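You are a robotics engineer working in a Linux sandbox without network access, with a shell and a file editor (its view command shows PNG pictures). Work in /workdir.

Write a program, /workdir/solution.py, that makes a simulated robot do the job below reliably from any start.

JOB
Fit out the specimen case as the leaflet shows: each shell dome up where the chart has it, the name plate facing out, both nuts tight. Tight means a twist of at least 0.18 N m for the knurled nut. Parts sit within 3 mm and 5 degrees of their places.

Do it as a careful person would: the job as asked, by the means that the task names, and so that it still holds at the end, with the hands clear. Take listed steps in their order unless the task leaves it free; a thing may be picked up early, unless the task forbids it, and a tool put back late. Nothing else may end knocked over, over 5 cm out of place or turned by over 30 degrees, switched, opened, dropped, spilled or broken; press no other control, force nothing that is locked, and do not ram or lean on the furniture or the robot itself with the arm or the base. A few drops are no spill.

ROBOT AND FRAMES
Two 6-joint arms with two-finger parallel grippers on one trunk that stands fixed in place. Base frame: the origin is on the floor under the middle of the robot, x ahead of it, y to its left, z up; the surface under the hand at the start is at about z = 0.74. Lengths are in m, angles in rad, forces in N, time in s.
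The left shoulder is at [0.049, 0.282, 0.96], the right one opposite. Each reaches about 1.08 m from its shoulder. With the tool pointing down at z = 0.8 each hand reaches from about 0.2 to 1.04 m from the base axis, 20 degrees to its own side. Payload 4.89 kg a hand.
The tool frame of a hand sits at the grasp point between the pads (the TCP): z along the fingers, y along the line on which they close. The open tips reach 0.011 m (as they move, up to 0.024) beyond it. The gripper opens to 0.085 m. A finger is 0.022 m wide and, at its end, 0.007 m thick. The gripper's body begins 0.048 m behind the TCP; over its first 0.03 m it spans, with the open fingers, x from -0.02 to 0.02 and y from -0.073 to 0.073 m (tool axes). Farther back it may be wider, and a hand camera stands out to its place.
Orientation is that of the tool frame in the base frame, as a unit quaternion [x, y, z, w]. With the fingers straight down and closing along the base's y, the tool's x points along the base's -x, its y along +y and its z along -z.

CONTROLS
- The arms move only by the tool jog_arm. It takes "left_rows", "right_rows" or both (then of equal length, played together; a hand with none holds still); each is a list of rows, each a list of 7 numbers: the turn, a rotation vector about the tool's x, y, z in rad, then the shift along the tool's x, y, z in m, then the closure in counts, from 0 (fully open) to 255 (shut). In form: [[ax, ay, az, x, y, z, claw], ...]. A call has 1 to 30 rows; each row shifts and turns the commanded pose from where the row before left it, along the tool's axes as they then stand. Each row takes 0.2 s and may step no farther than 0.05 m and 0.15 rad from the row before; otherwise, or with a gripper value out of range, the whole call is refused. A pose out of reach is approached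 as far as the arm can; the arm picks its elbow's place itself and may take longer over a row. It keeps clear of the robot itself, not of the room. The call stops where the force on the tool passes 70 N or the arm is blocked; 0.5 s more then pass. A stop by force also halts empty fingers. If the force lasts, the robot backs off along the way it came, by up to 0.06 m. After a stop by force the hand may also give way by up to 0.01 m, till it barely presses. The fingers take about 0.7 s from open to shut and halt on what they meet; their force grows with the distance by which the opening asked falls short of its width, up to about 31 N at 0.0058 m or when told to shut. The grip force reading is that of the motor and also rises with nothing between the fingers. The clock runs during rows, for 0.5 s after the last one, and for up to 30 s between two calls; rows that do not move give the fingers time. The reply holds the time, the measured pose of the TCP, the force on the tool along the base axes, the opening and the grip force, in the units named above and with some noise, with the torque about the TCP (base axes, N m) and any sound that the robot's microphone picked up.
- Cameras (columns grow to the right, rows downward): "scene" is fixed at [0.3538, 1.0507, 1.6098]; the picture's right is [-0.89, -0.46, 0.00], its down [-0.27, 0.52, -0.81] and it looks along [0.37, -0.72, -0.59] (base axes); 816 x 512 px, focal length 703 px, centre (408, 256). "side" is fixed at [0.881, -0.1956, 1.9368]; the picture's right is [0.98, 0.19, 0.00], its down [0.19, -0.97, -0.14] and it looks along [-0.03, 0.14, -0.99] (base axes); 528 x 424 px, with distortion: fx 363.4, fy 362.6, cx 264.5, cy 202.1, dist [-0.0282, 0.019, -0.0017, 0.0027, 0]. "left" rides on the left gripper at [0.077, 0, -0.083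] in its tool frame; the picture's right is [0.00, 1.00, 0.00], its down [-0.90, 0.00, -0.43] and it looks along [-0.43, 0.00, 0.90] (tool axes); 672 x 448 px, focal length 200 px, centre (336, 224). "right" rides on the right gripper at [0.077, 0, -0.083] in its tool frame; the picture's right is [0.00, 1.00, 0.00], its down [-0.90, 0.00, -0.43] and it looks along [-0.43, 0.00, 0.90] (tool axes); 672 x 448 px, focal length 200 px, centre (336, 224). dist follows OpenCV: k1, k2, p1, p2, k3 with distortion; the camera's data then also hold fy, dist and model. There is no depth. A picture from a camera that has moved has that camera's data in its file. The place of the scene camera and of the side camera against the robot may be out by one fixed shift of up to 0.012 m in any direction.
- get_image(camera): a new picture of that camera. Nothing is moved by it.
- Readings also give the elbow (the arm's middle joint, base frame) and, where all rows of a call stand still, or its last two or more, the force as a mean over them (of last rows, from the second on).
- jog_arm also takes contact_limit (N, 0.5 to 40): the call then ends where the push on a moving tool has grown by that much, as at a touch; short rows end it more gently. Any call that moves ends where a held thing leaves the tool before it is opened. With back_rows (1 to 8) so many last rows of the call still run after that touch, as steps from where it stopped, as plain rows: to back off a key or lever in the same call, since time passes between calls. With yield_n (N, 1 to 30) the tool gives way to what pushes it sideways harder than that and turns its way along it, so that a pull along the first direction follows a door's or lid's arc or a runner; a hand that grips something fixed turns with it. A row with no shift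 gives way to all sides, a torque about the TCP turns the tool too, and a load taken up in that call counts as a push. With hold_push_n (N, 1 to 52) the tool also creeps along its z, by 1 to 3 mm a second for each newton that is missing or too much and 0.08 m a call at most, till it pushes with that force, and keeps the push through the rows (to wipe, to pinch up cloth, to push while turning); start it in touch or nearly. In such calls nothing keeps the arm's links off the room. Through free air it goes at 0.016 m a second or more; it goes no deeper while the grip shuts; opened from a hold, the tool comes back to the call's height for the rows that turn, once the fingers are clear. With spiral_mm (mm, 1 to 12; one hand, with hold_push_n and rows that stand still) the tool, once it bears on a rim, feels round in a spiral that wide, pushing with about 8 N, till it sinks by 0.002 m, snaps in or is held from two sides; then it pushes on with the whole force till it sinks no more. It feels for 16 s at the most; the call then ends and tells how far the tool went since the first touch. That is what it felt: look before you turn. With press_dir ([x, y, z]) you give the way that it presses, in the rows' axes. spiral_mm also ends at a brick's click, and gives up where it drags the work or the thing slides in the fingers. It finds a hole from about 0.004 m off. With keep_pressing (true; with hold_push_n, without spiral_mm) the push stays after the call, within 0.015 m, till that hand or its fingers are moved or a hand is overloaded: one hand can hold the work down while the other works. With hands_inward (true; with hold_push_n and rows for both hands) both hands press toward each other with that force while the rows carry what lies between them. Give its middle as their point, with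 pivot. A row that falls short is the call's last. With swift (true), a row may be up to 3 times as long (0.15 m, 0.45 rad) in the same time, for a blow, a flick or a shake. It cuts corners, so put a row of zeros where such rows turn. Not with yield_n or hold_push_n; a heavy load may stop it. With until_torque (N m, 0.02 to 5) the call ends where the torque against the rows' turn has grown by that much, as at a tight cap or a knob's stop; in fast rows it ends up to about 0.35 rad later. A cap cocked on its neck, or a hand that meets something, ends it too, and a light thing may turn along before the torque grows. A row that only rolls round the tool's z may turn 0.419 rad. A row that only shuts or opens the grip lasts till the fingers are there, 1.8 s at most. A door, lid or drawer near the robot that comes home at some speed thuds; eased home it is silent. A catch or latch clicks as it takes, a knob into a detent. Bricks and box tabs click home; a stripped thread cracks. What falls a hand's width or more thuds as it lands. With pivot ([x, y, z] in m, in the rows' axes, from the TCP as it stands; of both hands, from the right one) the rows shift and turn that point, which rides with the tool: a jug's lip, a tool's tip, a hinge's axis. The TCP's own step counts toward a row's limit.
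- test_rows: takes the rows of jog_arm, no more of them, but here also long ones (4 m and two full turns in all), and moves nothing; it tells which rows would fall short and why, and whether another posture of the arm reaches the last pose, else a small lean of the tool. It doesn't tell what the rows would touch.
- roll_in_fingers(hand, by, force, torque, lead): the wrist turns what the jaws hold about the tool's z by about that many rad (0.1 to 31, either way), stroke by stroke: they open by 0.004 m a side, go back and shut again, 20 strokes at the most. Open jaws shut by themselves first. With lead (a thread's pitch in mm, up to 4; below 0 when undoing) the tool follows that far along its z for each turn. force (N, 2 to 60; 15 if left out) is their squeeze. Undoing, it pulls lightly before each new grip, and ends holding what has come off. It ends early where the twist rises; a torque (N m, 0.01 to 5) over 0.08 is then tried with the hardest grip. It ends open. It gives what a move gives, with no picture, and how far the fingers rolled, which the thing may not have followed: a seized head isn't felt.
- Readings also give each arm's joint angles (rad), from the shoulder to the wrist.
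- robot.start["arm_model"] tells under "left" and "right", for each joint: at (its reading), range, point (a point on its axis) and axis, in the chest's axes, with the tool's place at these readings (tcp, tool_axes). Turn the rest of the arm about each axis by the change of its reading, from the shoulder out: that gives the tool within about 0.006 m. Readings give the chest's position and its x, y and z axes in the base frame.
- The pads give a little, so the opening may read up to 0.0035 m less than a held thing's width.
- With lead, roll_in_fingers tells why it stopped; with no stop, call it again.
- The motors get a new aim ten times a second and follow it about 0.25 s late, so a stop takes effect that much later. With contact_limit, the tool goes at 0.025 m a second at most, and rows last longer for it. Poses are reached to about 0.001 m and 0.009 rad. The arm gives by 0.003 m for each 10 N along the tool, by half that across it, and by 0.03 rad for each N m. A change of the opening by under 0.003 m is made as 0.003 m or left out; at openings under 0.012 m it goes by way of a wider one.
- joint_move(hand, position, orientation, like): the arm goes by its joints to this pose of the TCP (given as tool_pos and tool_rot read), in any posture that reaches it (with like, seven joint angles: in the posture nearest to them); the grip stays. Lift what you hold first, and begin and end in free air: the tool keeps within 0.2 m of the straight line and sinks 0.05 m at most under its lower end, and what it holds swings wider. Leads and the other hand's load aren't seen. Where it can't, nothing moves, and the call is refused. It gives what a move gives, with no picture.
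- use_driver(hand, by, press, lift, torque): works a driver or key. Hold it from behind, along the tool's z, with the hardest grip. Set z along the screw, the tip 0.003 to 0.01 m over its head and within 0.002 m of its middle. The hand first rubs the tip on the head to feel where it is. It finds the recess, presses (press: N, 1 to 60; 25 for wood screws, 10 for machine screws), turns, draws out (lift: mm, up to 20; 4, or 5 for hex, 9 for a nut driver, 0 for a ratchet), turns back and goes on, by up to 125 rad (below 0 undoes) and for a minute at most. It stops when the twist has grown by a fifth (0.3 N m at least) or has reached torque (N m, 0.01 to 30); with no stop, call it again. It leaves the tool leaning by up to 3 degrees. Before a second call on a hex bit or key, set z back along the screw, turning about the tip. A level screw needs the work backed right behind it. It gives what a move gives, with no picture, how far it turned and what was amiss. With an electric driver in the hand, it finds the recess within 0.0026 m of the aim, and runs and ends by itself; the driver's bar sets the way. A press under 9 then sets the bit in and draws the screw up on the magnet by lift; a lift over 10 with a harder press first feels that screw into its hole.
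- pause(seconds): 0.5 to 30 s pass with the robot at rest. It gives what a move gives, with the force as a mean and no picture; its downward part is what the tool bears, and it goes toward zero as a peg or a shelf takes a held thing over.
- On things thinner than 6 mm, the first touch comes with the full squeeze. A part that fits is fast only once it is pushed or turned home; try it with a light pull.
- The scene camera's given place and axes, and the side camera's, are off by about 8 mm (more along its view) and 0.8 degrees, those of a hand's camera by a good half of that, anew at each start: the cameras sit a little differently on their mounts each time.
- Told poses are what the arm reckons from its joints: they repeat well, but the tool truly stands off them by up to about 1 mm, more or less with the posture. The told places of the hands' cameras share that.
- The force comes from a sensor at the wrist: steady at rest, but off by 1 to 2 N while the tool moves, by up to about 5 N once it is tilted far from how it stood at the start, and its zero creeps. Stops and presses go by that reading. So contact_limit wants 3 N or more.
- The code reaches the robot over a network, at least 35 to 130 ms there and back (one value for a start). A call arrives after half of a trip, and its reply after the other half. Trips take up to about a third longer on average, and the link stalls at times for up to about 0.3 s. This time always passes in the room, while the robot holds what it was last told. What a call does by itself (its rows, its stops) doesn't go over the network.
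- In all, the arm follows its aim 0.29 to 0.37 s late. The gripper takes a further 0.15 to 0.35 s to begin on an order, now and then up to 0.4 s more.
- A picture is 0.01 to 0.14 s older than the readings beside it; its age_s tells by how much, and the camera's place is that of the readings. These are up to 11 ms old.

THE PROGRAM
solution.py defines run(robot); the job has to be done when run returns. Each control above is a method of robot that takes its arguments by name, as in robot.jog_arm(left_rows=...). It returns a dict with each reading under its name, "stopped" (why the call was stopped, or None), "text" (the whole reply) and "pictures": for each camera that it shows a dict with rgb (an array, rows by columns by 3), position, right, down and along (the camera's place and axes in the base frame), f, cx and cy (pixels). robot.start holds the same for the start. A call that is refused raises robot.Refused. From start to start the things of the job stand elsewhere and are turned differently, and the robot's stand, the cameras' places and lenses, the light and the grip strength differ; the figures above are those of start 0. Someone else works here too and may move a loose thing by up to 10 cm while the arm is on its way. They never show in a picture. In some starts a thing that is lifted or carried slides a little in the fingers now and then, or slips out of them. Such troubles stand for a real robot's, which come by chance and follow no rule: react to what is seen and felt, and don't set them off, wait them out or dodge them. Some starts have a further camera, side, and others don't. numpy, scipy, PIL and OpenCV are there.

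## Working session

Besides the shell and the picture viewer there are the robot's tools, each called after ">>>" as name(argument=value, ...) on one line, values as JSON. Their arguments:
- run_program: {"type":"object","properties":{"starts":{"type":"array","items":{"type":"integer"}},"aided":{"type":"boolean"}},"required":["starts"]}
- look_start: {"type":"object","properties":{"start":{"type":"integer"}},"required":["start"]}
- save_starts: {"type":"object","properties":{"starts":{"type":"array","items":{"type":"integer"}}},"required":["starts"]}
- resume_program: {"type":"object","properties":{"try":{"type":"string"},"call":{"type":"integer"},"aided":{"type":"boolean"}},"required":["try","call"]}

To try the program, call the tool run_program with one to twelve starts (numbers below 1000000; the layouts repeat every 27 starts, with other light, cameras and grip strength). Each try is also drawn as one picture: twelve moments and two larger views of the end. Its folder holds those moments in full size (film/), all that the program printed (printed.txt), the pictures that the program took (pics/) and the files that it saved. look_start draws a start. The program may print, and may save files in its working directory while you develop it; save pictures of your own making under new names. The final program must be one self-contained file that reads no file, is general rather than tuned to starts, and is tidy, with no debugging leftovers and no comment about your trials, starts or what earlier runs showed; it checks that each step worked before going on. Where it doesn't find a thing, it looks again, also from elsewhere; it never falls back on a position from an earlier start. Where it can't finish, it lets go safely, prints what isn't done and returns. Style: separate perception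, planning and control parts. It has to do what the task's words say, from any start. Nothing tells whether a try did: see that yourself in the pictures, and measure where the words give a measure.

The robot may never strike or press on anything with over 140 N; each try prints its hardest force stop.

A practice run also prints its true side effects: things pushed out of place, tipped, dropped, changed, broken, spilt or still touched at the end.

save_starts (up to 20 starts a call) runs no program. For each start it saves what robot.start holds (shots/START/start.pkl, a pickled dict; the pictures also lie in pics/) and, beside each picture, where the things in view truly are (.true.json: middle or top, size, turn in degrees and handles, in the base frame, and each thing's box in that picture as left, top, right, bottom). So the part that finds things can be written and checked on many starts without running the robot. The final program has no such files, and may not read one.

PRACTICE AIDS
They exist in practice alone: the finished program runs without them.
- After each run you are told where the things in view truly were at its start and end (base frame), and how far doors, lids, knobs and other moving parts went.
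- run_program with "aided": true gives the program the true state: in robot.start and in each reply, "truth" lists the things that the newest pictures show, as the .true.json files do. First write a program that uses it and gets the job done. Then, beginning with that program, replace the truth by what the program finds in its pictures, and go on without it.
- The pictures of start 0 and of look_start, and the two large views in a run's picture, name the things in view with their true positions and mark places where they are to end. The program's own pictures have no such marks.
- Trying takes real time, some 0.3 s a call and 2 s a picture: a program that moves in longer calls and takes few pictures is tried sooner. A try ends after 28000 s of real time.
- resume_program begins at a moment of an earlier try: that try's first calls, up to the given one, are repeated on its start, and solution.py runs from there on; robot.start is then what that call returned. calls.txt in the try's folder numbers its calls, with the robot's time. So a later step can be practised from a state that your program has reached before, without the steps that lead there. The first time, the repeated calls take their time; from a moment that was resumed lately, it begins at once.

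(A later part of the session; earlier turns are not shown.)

>>> run_program(starts=[272,273,274,275,276,277,278,279,280,281,282,283], aided=true)

```text
start 272: the program ran to its end; ended at 1270 s after 461 calls; force stops 0; side effects: none; picture: runs/044_start272/film.png
truly, at the start (base frame, m): specimen case middle [0.9, 0.038, 0.767], turned -89.0 degrees; long divider middle [0.829, -0.192, 0.761], turned -1.0 degrees; short divider middle [0.948, -0.299, 0.761], turned -91.0 degrees; short divider middle [0.906, -0.298, 0.761], turned -91.0 degrees; short divider middle [0.864, -0.298, 0.761], turned -91.0 degrees; short divider middle [0.822, -0.297, 0.761], turned -91.0 degrees; name plate middle [0.758, -0.296, 0.762], turned -91.0 degrees; fan scallop middle [0.832, 0.301, 0.746], turned -50.0 degrees; young paua middle [0.973, 0.528, 0.747], turned 84.0 degrees; rock mussel middle [0.735, 0.327, 0.747], turned 79.0 degrees; ribbed cockle middle [0.706, 0.589, 0.748], turned -23.0 degrees; sea urchin middle [0.883, 0.39, 0.75], turned -26.0 degrees; spotted cowrie middle [0.821, 0.537, 0.75], turned -81.0 degrees; turban snail middle [0.956, 0.322, 0.752], turned 134.0 degrees; violet snail middle [0.886, 0.477, 0.75], turned 77.0 degrees; cushion star middle [0.657, 0.284, 0.746], turned -45.0 degrees
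truly, at the end (base frame, m): specimen case middle [0.901, 0.037, 0.767], turned -89.0 degrees; long divider middle [0.904, 0.038, 0.761], turned 91.0 degrees; short divider middle [0.906, -0.06, 0.761], turned 1.0 degrees; short divider middle [0.904, 0.005, 0.761], turned 1.0 degrees; short divider middle [0.904, 0.07, 0.761], turned 1.0 degrees; short divider middle [0.903, 0.135, 0.761], turned 1.0 degrees; name plate middle [0.823, 0.036, 0.762], turned -89.0 degrees; fan scallop middle [0.939, 0.168, 0.754], turned -98.0 degrees; young paua middle [0.939, 0.103, 0.755], turned 90.0 degrees; rock mussel middle [0.94, 0.038, 0.755], turned 91.0 degrees; ribbed cockle middle [0.942, -0.027, 0.756], turned -71.0 degrees; sea urchin middle [0.942, -0.092, 0.758], turned -74.0 degrees; spotted cowrie middle [0.867, 0.166, 0.757], turned -90.0 degrees; turban snail middle [0.869, 0.1, 0.76], turned 87.0 degrees; violet snail middle [0.868, 0.037, 0.758], turned 29.0 degrees; cushion star middle [0.871, -0.028, 0.754], turned -3.0 degrees

start 273: the program ran to its end; ended at 1523 s after 590 calls; force stops 1, the hardest at 70 N; side effects: none; picture: runs/044_start273/film.png
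truly, at the start (base frame, m): specimen case middle [0.913, 0.0, 0.767], turned -91.0 degrees; long divider middle [0.838, -0.249, 0.761], turned 3.0 degrees; short divider middle [0.963, -0.348, 0.761], turned -87.0 degrees; short divider middle [0.921, -0.35, 0.761], turned -87.0 degrees; short divider middle [0.879, -0.352, 0.761], turned -87.0 degrees; short divider middle [0.837, -0.355, 0.761], turned -87.0 degrees; name plate middle [0.773, -0.358, 0.762], turned -87.0 degrees; fan scallop middle [0.97, 0.245, 0.746], turned -179.0 degrees; young paua middle [0.906, 0.374, 0.747], turned 143.0 degrees; rock mussel middle [0.773, 0.24, 0.747], turned -173.0 degrees; ribbed cockle middle [0.63, 0.293, 0.748], turned -43.0 degrees; sea urchin middle [0.79, 0.423, 0.75], turned 64.0 degrees; spotted cowrie middle [0.894, 0.25, 0.75], turned -155.0 degrees; turban snail middle [0.933, 0.453, 0.752], turned 3.0 degrees; violet snail middle [0.692, 0.326, 0.75], turned 60.0 degrees; cushion star middle [0.822, 0.321, 0.746], turned 49.0 degrees
truly, at the end (base frame, m): specimen case middle [0.913, 0.0, 0.767], turned -91.0 degrees; long divider middle [0.916, 0.0, 0.761], turned 89.0 degrees; short divider middle [0.915, -0.097, 0.761], turned -1.0 degrees; short divider middle [0.916, -0.032, 0.761], turned -1.0 degrees; short divider middle [0.917, 0.033, 0.761], turned -1.0 degrees; short divider middle [0.918, 0.097, 0.761], turned -1.0 degrees; name plate middle [0.835, 0.001, 0.762], turned -91.0 degrees; fan scallop middle [0.955, 0.128, 0.754], turned 134.0 degrees; young paua middle [0.953, 0.064, 0.755], turned 90.0 degrees; rock mussel middle [0.952, -0.001, 0.755], turned -91.0 degrees; ribbed cockle middle [0.952, -0.066, 0.756], turned -92.0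 degrees; sea urchin middle [0.95, -0.131, 0.758], turned 17.0 degrees; spotted cowrie middle [0.883, 0.13, 0.757], turned -91.0 degrees; turban snail middle [0.883, 0.064, 0.76], turned -46.0 degrees; violet snail middle [0.881, 0.002, 0.758], turned 10.0 degrees; cushion star middle [0.882, -0.065, 0.754], turned 5.0 degrees
140 short divider 3: the right hand was stopped in row 15 (right hand): the held thing left the tool; the commanded pose is now the measured one
159 short divider 3: the right hand missed its grip
180 short divider 3: the fingers found no room beside a fallen part
390 placing the fan scallop: the fan scallop is not where it was
414 placing the fan scallop: the fingers met something behind the fan scallop
420 placing the fan scallop: the fingers met something behind the fan scallop
426 placing the fan scallop: the fingers met something behind the fan scallop
432 placing the fan scallop: the fingers met something behind the fan scallop
438 placing the fan scallop: the fingers met something behind the fan scallop
444 placing the fan scallop: the fingers met something behind the fan scallop
450 placing the fan scallop: the fingers met something behind the fan scallop

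start 274: the program ran to its end; ended at 1390 s after 538 calls; force stops 0; side effects: none; picture: runs/044_start274/film.png
truly, at the start (base frame, m): specimen case middle [0.896, -0.08, 0.767], turned -90.0 degrees; long divider middle [0.835, -0.322, 0.761], turned 6.0 degrees; short divider middle [0.966, -0.413, 0.761], turned -84.0 degrees; short divider middle [0.924, -0.418, 0.761], turned -84.0 degrees; short divider middle [0.882, -0.422, 0.761], turned -84.0 degrees; short divider middle [0.841, -0.427, 0.761], turned -84.0 degrees; name plate middle [0.777, -0.434, 0.762], turned -84.0 degrees; fan scallop middle [0.755, 0.323, 0.746], turned 87.0 degrees; young paua middle [0.973, 0.175, 0.747], turned 2.0 degrees; rock mussel middle [0.926, 0.453, 0.747], turned 52.0 degrees; ribbed cockle middle [0.817, 0.244, 0.748], turned -69.0 degrees; sea urchin middle [0.659, 0.268, 0.75], turned 76.0 degrees; spotted cowrie middle [0.715, 0.191, 0.75], turned -13.0 degrees; turban snail middle [0.904, 0.209, 0.752], turned 18.0 degrees; violet snail middle [0.855, 0.3, 0.75], turned 179.0 degrees; cushion star middle [0.972, 0.306, 0.746], turned -101.0 degrees
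truly, at the end (base frame, m): specimen case middle [0.895, -0.081, 0.767], turned -91.0 degrees; long divider middle [0.899, -0.081, 0.761], turned 89.0 degrees; short divider middle [0.897, -0.178, 0.761], turned -1.0 degrees; short divider middle [0.898, -0.113, 0.761], turned -1.0 degrees; short divider middle [0.899, -0.048, 0.761], turned -1.0 degrees; short divider middle [0.9, 0.017, 0.761], turned -1.0 degrees; name plate middle [0.817, -0.08, 0.762], turned -91.0 degrees; fan scallop middle [0.936, 0.048, 0.754], turned 38.0 degrees; young paua middle [0.935, -0.015, 0.755], turned 91.0 degrees; rock mussel middle [0.934, -0.079, 0.755], turned 90.0 degrees; ribbed cockle middle [0.933, -0.147, 0.756], turned -121.0 degrees; sea urchin middle [0.933, -0.212, 0.758], turned 22.0 degrees; spotted cowrie middle [0.865, 0.049, 0.757], turned -89.0 degrees; turban snail middle [0.865, -0.015, 0.76], turned -31.0 degrees; violet snail middle [0.864, -0.081, 0.758], turned 129.0 degrees; cushion star middle [0.863, -0.147, 0.754], turned -42.0 degrees
268 placing the ribbed cockle: the left hand missed its grip
336 placing the sea urchin: the right hand was stopped in row 6 (right hand): the held thing left the tool; the commanded pose is now the measured one

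start 275: the program ran to its end; ended at 1220 s after 604 calls; force stops 0; side effects: none; picture: runs/044_start275/film.png
truly, at the start (base frame, m): specimen case middle [0.926, -0.141, 0.767], turned 95.0 degrees; long divider middle [0.825, -0.424, 0.761], turned -17.0 degrees; short divider middle [0.909, -0.56, 0.761], turned -107.0 degrees; short divider middle [0.868, -0.547, 0.761], turned -107.0 degrees; short divider middle [0.828, -0.535, 0.761], turned -107.0 degrees; short divider middle [0.788, -0.522, 0.761], turned -107.0 degrees; name plate middle [0.727, -0.503, 0.762], turned -107.0 degrees; fan scallop middle [0.796, 0.269, 0.746], turned 9.0 degrees; young paua middle [0.874, 0.189, 0.747], turned -36.0 degrees; rock mussel middle [0.975, 0.206, 0.747], turned 173.0 degrees; ribbed cockle middle [0.647, 0.166, 0.748], turned -47.0 degrees; sea urchin middle [0.865, 0.092, 0.75], turned 119.0 degrees; spotted cowrie middle [0.721, 0.187, 0.75], turned -162.0 degrees; turban snail middle [0.799, 0.153, 0.752], turned -163.0 degrees; violet snail middle [0.789, 0.342, 0.75], turned 34.0 degrees; cushion star middle [0.712, 0.25, 0.746], turned 123.0 degrees
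truly, at the end (base frame, m): specimen case middle [0.72, -0.131, 0.767], turned 91.0 degrees; long divider middle [0.717, -0.13, 0.761], turned 91.0 degrees; short divider middle [0.717, -0.228, 0.761], turned 1.0 degrees; short divider middle [0.717, -0.163, 0.761], turned 1.0 degrees; short divider middle [0.716, -0.098, 0.761], turned 1.0 degrees; short divider middle [0.716, -0.033, 0.761], turned 1.0 degrees; name plate middle [0.727, -0.503, 0.762], turned -107.0 degrees; fan scallop middle [0.684, -0.262, 0.754], turned 28.0 degrees; young paua middle [0.814, -0.082, 0.752], turned -75.0 degrees; rock mussel middle [0.681, -0.132, 0.755], turned 91.0 degrees; ribbed cockle middle [0.682, -0.066, 0.756], turned -95.0 degrees; sea urchin middle [0.681, -0.002, 0.758], turned 71.0 degrees; spotted cowrie middle [0.755, -0.26, 0.758], turned -89.0 degrees; turban snail middle [0.754, -0.196, 0.76], turned 150.0 degrees; violet snail middle [0.753, -0.13, 0.758], turned -15.0 degrees; cushion star middle [0.752, -0.064, 0.754], turned 113.0 degrees
184 placing the young paua: the left hand was stopped in row 22 (left hand): the held thing left the tool; the commanded pose is now the measured one
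194 placing the young paua: the fingers met something beside the young paua
264 placing the fan scallop: the left hand was stopped in row 5 (left hand): the held thing left the tool; the commanded pose is now the measured one
414 placing the young paua: the young paua is not where it was
442 placing the young paua: the young paua is not where it was
464 placing the young paua: the young paua is not where it was
492 placing the young paua: the young paua is not where it was
520 placing the young paua: the young paua is not where it was
548 placing the young paua: the young paua is not where it was
576 placing the young paua: the young paua is not where it was
600 placing the young paua: the young paua is not where it was
602 FAILED ['placing the young paua']

start 276: the program ran to its end; ended at 1343 s after 470 calls; force stops 0; side effects: none; picture: runs/044_start276/film.png
truly, at the start (base frame, m): specimen case middle [0.927, -0.124, 0.767], turned 86.0 degrees; long divider middle [0.846, -0.356, 0.761], turned -1.0 degrees; short divider middle [0.965, -0.463, 0.761], turned -91.0 degrees; short divider middle [0.923, -0.462, 0.761], turned -91.0 degrees; short divider middle [0.881, -0.462, 0.761], turned -91.0 degrees; short divider middle [0.839, -0.461, 0.761], turned -91.0 degrees; name plate middle [0.775, -0.46, 0.762], turned -91.0 degrees; fan scallop middle [0.861, 0.304, 0.746], turned 88.0 degrees; young paua middle [0.663, 0.17, 0.747], turned 79.0 degrees; rock mussel middle [0.773, 0.217, 0.747], turned -156.0 degrees; ribbed cockle middle [0.827, 0.457, 0.748], turned -83.0 degrees; sea urchin middle [0.968, 0.249, 0.75], turned 62.0 degrees; spotted cowrie middle [0.758, 0.123, 0.75], turned 157.0 degrees; turban snail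 middle [0.915, 0.339, 0.752], turned -175.0 degrees; violet snail middle [0.792, 0.317, 0.75], turned 28.0 degrees; cushion star middle [0.862, 0.183, 0.746], turned -87.0 degrees
truly, at the end (base frame, m): specimen case middle [0.926, -0.124, 0.767], turned 85.0 degrees; long divider middle [0.923, -0.123, 0.761], turned 85.0 degrees; short divider middle [0.914, -0.221, 0.761], turned -5.0 degrees; short divider middle [0.92, -0.156, 0.761], turned -5.0 degrees; short divider middle [0.926, -0.091, 0.761], turned -5.0 degrees; short divider middle [0.932, -0.026, 0.761], turned -5.0 degrees; name plate middle [1.004, -0.131, 0.762], turned 85.0 degrees; fan scallop middle [0.876, -0.249, 0.754], turned 132.0 degrees; young paua middle [0.882, -0.185, 0.755], turned 85.0 degrees; rock mussel middle [0.888, -0.121, 0.755], turned -95.0 degrees; ribbed cockle middle [0.894, -0.057, 0.756], turned -39.0 degrees; sea urchin middle [0.9, 0.009, 0.758], turned 114.0 degrees; spotted cowrie middle [0.947, -0.257, 0.757], turned 83.0 degrees; turban snail middle [0.952, -0.192, 0.76], turned -131.0 degrees; violet snail middle [0.958, -0.127, 0.758], turned 72.0 degrees; cushion star middle [0.965, -0.063, 0.754], turned -46.0 degrees

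start 277: the program ran to its end; ended at 1460 s after 567 calls; force stops 0; side effects: none; picture: runs/044_start277/film.png
truly, at the start (base frame, m): specimen case middle [0.911, -0.024, 0.767], turned -91.0 degrees; long divider middle [0.852, -0.278, 0.761], turned -1.0 degrees; short divider middle [0.969, -0.386, 0.761], turned -91.0 degrees; short divider middle [0.927, -0.385, 0.761], turned -91.0 degrees; short divider middle [0.885, -0.384, 0.761], turned -91.0 degrees; short divider middle [0.843, -0.383, 0.761], turned -91.0 degrees; name plate middle [0.779, -0.381, 0.762], turned -91.0 degrees; fan scallop middle [1.013, 0.204, 0.746], turned -109.0 degrees; young paua middle [0.758, 0.402, 0.747], turned -155.0 degrees; rock mussel middle [0.841, 0.239, 0.747], turned -100.0 degrees; ribbed cockle middle [0.972, 0.474, 0.748], turned -53.0 degrees; sea urchin middle [0.762, 0.32, 0.75], turned 149.0 degrees; spotted cowrie middle [0.908, 0.302, 0.75], turned 37.0 degrees; turban snail middle [0.859, 0.4, 0.752], turned -17.0 degrees; violet snail middle [1.001, 0.313, 0.75], turned -67.0 degrees; cushion star middle [0.654, 0.373, 0.746], turned 86.0 degrees
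truly, at the end (base frame, m): specimen case middle [0.911, -0.024, 0.767], turned -91.0 degrees; long divider middle [0.915, -0.024, 0.761], turned 89.0 degrees; short divider middle [0.914, -0.122, 0.761], turned 0.0 degrees; short divider middle [0.914, -0.057, 0.761], turned -1.0 degrees; short divider middle [0.915, 0.008, 0.761], turned -1.0 degrees; short divider middle [0.915, 0.073, 0.761], turned -1.0 degrees; name plate middle [0.833, -0.024, 0.762], turned -91.0 degrees; fan scallop middle [0.953, 0.104, 0.754], turned -173.0 degrees; young paua middle [0.951, 0.04, 0.755], turned -90.0 degrees; rock mussel middle [0.95, -0.024, 0.755], turned -91.0 degrees; ribbed cockle middle [0.95, -0.09, 0.756], turned -105.0 degrees; sea urchin middle [0.95, -0.154, 0.758], turned 99.0 degrees; spotted cowrie middle [0.881, 0.106, 0.757], turned 88.0 degrees; turban snail middle [0.88, 0.042, 0.76], turned -68.0 degrees; violet snail middle [0.881, -0.025, 0.758], turned -120.0 degrees; cushion star middle [0.88, -0.088, 0.754], turned 41.0 degrees
247 placing the turban snail: the left hand was stopped in row 12 (left hand): the held thing left the tool; the commanded pose is now the measured one
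513 second nut: the right hand missed its grip
517 second nut: the second nut is not where it was

start 278: the program ran to its end; ended at 1351 s after 497 calls; force stops 0; side effects: none; picture: runs/044_start278/film.png
truly, at the start (base frame, m): specimen case middle [0.914, -0.111, 0.767], turned -89.0 degrees; long divider middle [0.83, -0.34, 0.761], turned -8.0 degrees; short divider middle [0.934, -0.461, 0.761], turned -98.0 degrees; short divider middle [0.893, -0.455, 0.761], turned -98.0 degrees; short divider middle [0.851, -0.449, 0.761], turned -98.0 degrees; short divider middle [0.81, -0.444, 0.761], turned -98.0 degrees; name plate middle [0.746, -0.435, 0.762], turned -98.0 degrees; fan scallop middle [0.689, 0.349, 0.746], turned 165.0 degrees; young paua middle [0.761, 0.165, 0.747], turned 137.0 degrees; rock mussel middle [0.669, 0.136, 0.747], turned 47.0 degrees; ribbed cockle middle [0.835, 0.259, 0.748], turned 174.0 degrees; sea urchin middle [0.884, 0.185, 0.75], turned -171.0 degrees; spotted cowrie middle [0.788, 0.398, 0.75], turned -16.0 degrees; turban snail middle [0.75, 0.248, 0.752], turned 55.0 degrees; violet snail middle [0.663, 0.268, 0.75], turned 117.0 degrees; cushion star middle [0.942, 0.121, 0.746], turned -106.0 degrees
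truly, at the end (base frame, m): specimen case middle [0.913, -0.111, 0.767], turned -87.0 degrees; long divider middle [0.917, -0.111, 0.761], turned 93.0 degrees; short divider middle [0.922, -0.208, 0.761], turned 3.0 degrees; short divider middle [0.919, -0.143, 0.761], turned 3.0 degrees; short divider middle [0.915, -0.078, 0.761], turned 3.0 degrees; short divider middle [0.912, -0.013, 0.761], turned 3.0 degrees; name plate middle [0.835, -0.115, 0.762], turned -87.0 degrees; fan scallop middle [0.945, 0.02, 0.754], turned 119.0 degrees; young paua middle [0.949, -0.044, 0.755], turned 94.0 degrees; rock mussel middle [0.952, -0.108, 0.755], turned 94.0 degrees; ribbed cockle middle [0.956, -0.174, 0.756], turned 129.0 degrees; sea urchin middle [0.959, -0.239, 0.758], turned 143.0 degrees; spotted cowrie middle [0.874, 0.017, 0.757], turned -84.0 degrees; turban snail middle [0.877, -0.047, 0.76], turned 9.0 degrees; violet snail middle [0.881, -0.112, 0.758], turned 72.0 degrees; cushion star middle [0.886, -0.179, 0.754], turned -38.0 degrees

start 279: the program ran to its end; ended at 1335 s after 494 calls; force stops 0; side effects: none; picture: runs/044_start279/film.png
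truly, at the start (base frame, m): specimen case middle [0.916, -0.066, 0.767], turned -92.0 degrees; long divider middle [0.853, -0.335, 0.761], turned -15.0 degrees; short divider middle [0.941, -0.468, 0.761], turned -105.0 degrees; short divider middle [0.9, -0.457, 0.761], turned -105.0 degrees; short divider middle [0.86, -0.446, 0.761], turned -105.0 degrees; short divider middle [0.819, -0.435, 0.761], turned -105.0 degrees; name plate middle [0.758, -0.418, 0.762], turned -105.0 degrees; fan scallop middle [0.927, 0.273, 0.746], turned -52.0 degrees; young paua middle [0.775, 0.46, 0.747], turned 179.0 degrees; rock mussel middle [0.745, 0.324, 0.747], turned -29.0 degrees; ribbed cockle middle [0.996, 0.267, 0.748], turned 79.0 degrees; sea urchin middle [0.91, 0.204, 0.75], turned -169.0 degrees; spotted cowrie middle [0.673, 0.205, 0.75], turned 154.0 degrees; turban snail middle [0.747, 0.222, 0.752], turned -16.0 degrees; violet snail middle [0.672, 0.36, 0.75], turned 67.0 degrees; cushion star middle [0.904, 0.341, 0.746], turned -99.0 degrees
truly, at the end (base frame, m): specimen case middle [0.918, -0.067, 0.767], turned -91.0 degrees; long divider middle [0.921, -0.067, 0.761], turned 89.0 degrees; short divider middle [0.919, -0.165, 0.761], turned -1.0 degrees; short divider middle [0.921, -0.1, 0.761], turned -1.0 degrees; short divider middle [0.922, -0.035, 0.761], turned -1.0 degrees; short divider middle [0.924, 0.03, 0.761], turned -1.0 degrees; name plate middle [0.84, -0.066, 0.762], turned -92.0 degrees; fan scallop middle [0.96, 0.062, 0.754], turned -25.0 degrees; young paua middle [0.959, -0.003, 0.755], turned 90.0 degrees; rock mussel middle [0.958, -0.069, 0.755], turned -91.0 degrees; ribbed cockle middle [0.956, -0.134, 0.756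], turned 27.0 degrees; sea urchin middle [0.954, -0.198, 0.758], turned 141.0 degrees; spotted cowrie middle [0.89, 0.064, 0.757], turned 90.0 degrees; turban snail middle [0.888, 0.0, 0.76], turned -66.0 degrees; violet snail middle [0.887, -0.066, 0.758], turned 17.0 degrees; cushion star middle [0.886, -0.134, 0.754], turned -78.0 degrees

start 280: the program ran to its end; ended at 1318 s after 486 calls; force stops 0; side effects: none; picture: runs/044_start280/film.png
truly, at the start (base frame, m): specimen case middle [0.901, 0.05, 0.767], turned -90.0 degrees; long divider middle [0.815, -0.195, 0.761], turned 0.0 degrees; short divider middle [0.935, -0.3, 0.761], turned -90.0 degrees; short divider middle [0.893, -0.3, 0.761], turned -90.0 degrees; short divider middle [0.851, -0.3, 0.761], turned -90.0 degrees; short divider middle [0.809, -0.3, 0.761], turned -90.0 degrees; name plate middle [0.745, -0.3, 0.762], turned -90.0 degrees; fan scallop middle [0.666, 0.511, 0.746], turned 67.0 degrees; young paua middle [0.809, 0.386, 0.747], turned -137.0 degrees; rock mussel middle [0.746, 0.518, 0.747], turned 163.0 degrees; ribbed cockle middle [0.949, 0.276, 0.748], turned -41.0 degrees; sea urchin middle [0.881, 0.531, 0.75], turned -122.0 degrees; spotted cowrie middle [0.893, 0.414, 0.75], turned 123.0 degrees; turban snail middle [0.641, 0.399, 0.752], turned 19.0 degrees; violet snail middle [0.735, 0.322, 0.75], turned 31.0 degrees; cushion star middle [0.813, 0.313, 0.746], turned -77.0 degrees
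truly, at the end (base frame, m): specimen case middle [0.902, 0.05, 0.767], turned -91.0 degrees; long divider middle [0.906, 0.05, 0.761], turned 89.0 degrees; short divider middle [0.904, -0.047, 0.761], turned -1.0 degrees; short divider middle [0.905, 0.018, 0.761], turned -1.0 degrees; short divider middle [0.906, 0.083, 0.761], turned -1.0 degrees; short divider middle [0.907, 0.148, 0.761], turned -1.0 degrees; name plate middle [0.823, 0.051, 0.762], turned -91.0 degrees; fan scallop middle [0.945, 0.18, 0.754], turned 17.0 degrees; young paua middle [0.942, 0.115, 0.755], turned -92.0 degrees; rock mussel middle [0.941, 0.051, 0.755], turned 90.0 degrees; ribbed cockle middle [0.941, -0.016, 0.756], turned -39.0 degrees; sea urchin middle [0.939, -0.08, 0.758], turned -172.0 degrees; spotted cowrie middle [0.872, 0.181, 0.757], turned 90.0 degrees; turban snail middle [0.871, 0.117, 0.76], turned -31.0 degrees; violet snail middle [0.87, 0.051, 0.758], turned -20.0 degrees; cushion star middle [0.869, -0.016, 0.754], turned -78.0 degrees

start 281: the program ran to its end; ended at 1310 s after 474 calls; force stops 0; side effects: none; picture: runs/044_start281/film.png
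truly, at the start (base frame, m): specimen case middle [0.916, -0.016, 0.767], turned 93.0 degrees; long divider middle [0.826, -0.238, 0.761], turned 1.0 degrees; short divider middle [0.948, -0.341, 0.761], turned -89.0 degrees; short divider middle [0.906, -0.342, 0.761], turned -89.0 degrees; short divider middle [0.864, -0.342, 0.761], turned -89.0 degrees; short divider middle [0.822, -0.343, 0.761], turned -89.0 degrees; name plate middle [0.758, -0.344, 0.762], turned -89.0 degrees; fan scallop middle [0.964, 0.33, 0.746], turned -178.0 degrees; young paua middle [1.044, 0.223, 0.747], turned 127.0 degrees; rock mussel middle [0.644, 0.315, 0.747], turned 93.0 degrees; ribbed cockle middle [0.662, 0.476, 0.748], turned -137.0 degrees; sea urchin middle [0.795, 0.448, 0.75], turned -55.0 degrees; spotted cowrie middle [0.667, 0.205, 0.75], turned -167.0 degrees; turban snail middle [0.872, 0.487, 0.752], turned 140.0 degrees; violet snail middle [0.734, 0.269, 0.75], turned 106.0 degrees; cushion star middle [0.837, 0.237, 0.746], turned 130.0 degrees
truly, at the end (base frame, m): specimen case middle [0.916, -0.016, 0.767], turned 93.0 degrees; long divider middle [0.913, -0.016, 0.761], turned 93.0 degrees; short divider middle [0.918, -0.113, 0.761], turned 3.0 degrees; short divider middle [0.915, -0.048, 0.761], turned 3.0 degrees; short divider middle [0.911, 0.017, 0.761], turned 3.0 degrees; short divider middle [0.907, 0.082, 0.761], turned 3.0 degrees; name plate middle [0.994, -0.011, 0.762], turned 94.0 degrees; fan scallop middle [0.885, -0.148, 0.754], turned 135.0 degrees; young paua middle [0.881, -0.083, 0.755], turned 90.0 degrees; rock mussel middle [0.878, -0.018, 0.755], turned 94.0 degrees; ribbed cockle middle [0.874, 0.047, 0.756],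 turned 177.0 degrees; sea urchin middle [0.87, 0.112, 0.758], turned -101.0 degrees; spotted cowrie middle [0.955, -0.144, 0.757], turned -87.0 degrees; turban snail middle [0.953, -0.079, 0.76], turned 95.0 degrees; violet snail middle [0.947, -0.013, 0.758], turned 61.0 degrees; cushion star middle [0.942, 0.051, 0.754], turned 178.0 degrees

start 282: the program ran to its end; ended at 1313 s after 494 calls; force stops 0; side effects: none; picture: runs/044_start282/film.png
truly, at the start (base frame, m): specimen case middle [0.931, -0.067, 0.767], turned -86.0 degrees; long divider middle [0.822, -0.289, 0.761], turned 0.0 degrees; short divider middle [0.941, -0.395, 0.761], turned -90.0 degrees; short divider middle [0.899, -0.395, 0.761], turned -90.0 degrees; short divider middle [0.857, -0.394, 0.761], turned -90.0 degrees; short divider middle [0.815, -0.394, 0.761], turned -90.0 degrees; name plate middle [0.751, -0.394, 0.762], turned -90.0 degrees; fan scallop middle [0.807, 0.208, 0.746], turned -122.0 degrees; young paua middle [0.949, 0.39, 0.747], turned 9.0 degrees; rock mussel middle [0.707, 0.386, 0.747], turned 58.0 degrees; ribbed cockle middle [0.674, 0.202, 0.748], turned -15.0 degrees; sea urchin middle [0.83, 0.367, 0.75], turned -138.0 degrees; spotted cowrie middle [0.665, 0.316, 0.75], turned 104.0 degrees; turban snail middle [0.859, 0.497, 0.752], turned 67.0 degrees; violet snail middle [0.992, 0.328, 0.75], turned 34.0 degrees; cushion star middle [0.999, 0.236, 0.746], turned -130.0 degrees
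truly, at the end (base frame, m): specimen case middle [0.93, -0.068, 0.767], turned -86.0 degrees; long divider middle [0.934, -0.067, 0.761], turned 94.0 degrees; short divider middle [0.941, -0.165, 0.761], turned 4.0 degrees; short divider middle [0.936, -0.1, 0.761], turned 4.0 degrees; short divider middle [0.932, -0.035, 0.761], turned 4.0 degrees; short divider middle [0.927, 0.03, 0.761], turned 4.0 degrees; name plate middle [0.852, -0.074, 0.762], turned -86.0 degrees; fan scallop middle [0.961, 0.064, 0.754], turned -68.0 degrees; young paua middle [0.965, 0.0, 0.755], turned 94.0 degrees; rock mussel middle [0.97, -0.066, 0.755], turned 94.0 degrees; ribbed cockle middle [0.974, -0.13, 0.756], turned 38.0 degrees; sea urchin middle [0.979, -0.195, 0.758], turned -85.0 degrees; spotted cowrie middle [0.89, 0.059, 0.757], turned 94.0 degrees; turban snail middle [0.894, -0.005, 0.76], turned 120.0 degrees; violet snail middle [0.9, -0.07, 0.758], turned 100.0 degrees; cushion star middle [0.904, -0.137, 0.754], turned -74.0 degrees

start 283: the program ran to its end; ended at 1335 s after 503 calls; force stops 0; side effects: none; picture: runs/044_start283/film.png
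truly, at the start (base frame, m): specimen case middle [0.93, -0.078, 0.767], turned -86.0 degrees; long divider middle [0.831, -0.358, 0.761], turned 16.0 degrees; short divider middle [0.976, -0.426, 0.761], turned -74.0 degrees; short divider middle [0.935, -0.437, 0.761], turned -74.0 degrees; short divider middle [0.895, -0.449, 0.761], turned -74.0 degrees; short divider middle [0.854, -0.46, 0.761], turned -74.0 degrees; name plate middle [0.793, -0.478, 0.762], turned -74.0 degrees; fan scallop middle [0.832, 0.284, 0.746], turned 76.0 degrees; young paua middle [0.704, 0.291, 0.747], turned -165.0 degrees; rock mussel middle [0.802, 0.206, 0.747], turned -40.0 degrees; ribbed cockle middle [0.922, 0.179, 0.748], turned -106.0 degrees; sea urchin middle [0.882, 0.353, 0.75], turned 166.0 degrees; spotted cowrie middle [0.795, 0.371, 0.75], turned -114.0 degrees; turban snail middle [0.787, 0.436, 0.752], turned 36.0 degrees; violet snail middle [1.013, 0.232, 0.75], turned -3.0 degrees; cushion star middle [0.663, 0.141, 0.746], turned 52.0 degrees
truly, at the end (base frame, m): specimen case middle [0.93, -0.077, 0.767], turned -85.0 degrees; long divider middle [0.933, -0.077, 0.761], turned 95.0 degrees; short divider middle [0.942, -0.175, 0.761], turned 5.0 degrees; short divider middle [0.936, -0.109, 0.761], turned 5.0 degrees; short divider middle [0.93, -0.044, 0.761], turned 5.0 degrees; short divider middle [0.925, 0.02, 0.761], turned 5.0 degrees; name plate middle [0.852, -0.084, 0.762], turned -85.0 degrees; fan scallop middle [0.958, 0.056, 0.754], turned 130.0 degrees; young paua middle [0.964, -0.01, 0.755], turned -85.0 degrees; rock mussel middle [0.969, -0.075, 0.755], turned -84.0 degrees; ribbed cockle middle [0.975, -0.139, 0.756], turned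 -52.0 degrees; sea urchin middle [0.981, -0.204, 0.758], turned -135.0 degrees; spotted cowrie middle [0.888, 0.049, 0.757], turned -84.0 degrees; turban snail middle [0.894, -0.016, 0.76], turned 89.0 degrees; violet snail middle [0.898, -0.078, 0.758], turned 60.0 degrees; cushion star middle [0.906, -0.144, 0.754], turned 10.0 degrees
341 placing the sea urchin: the left hand missed its grip
```

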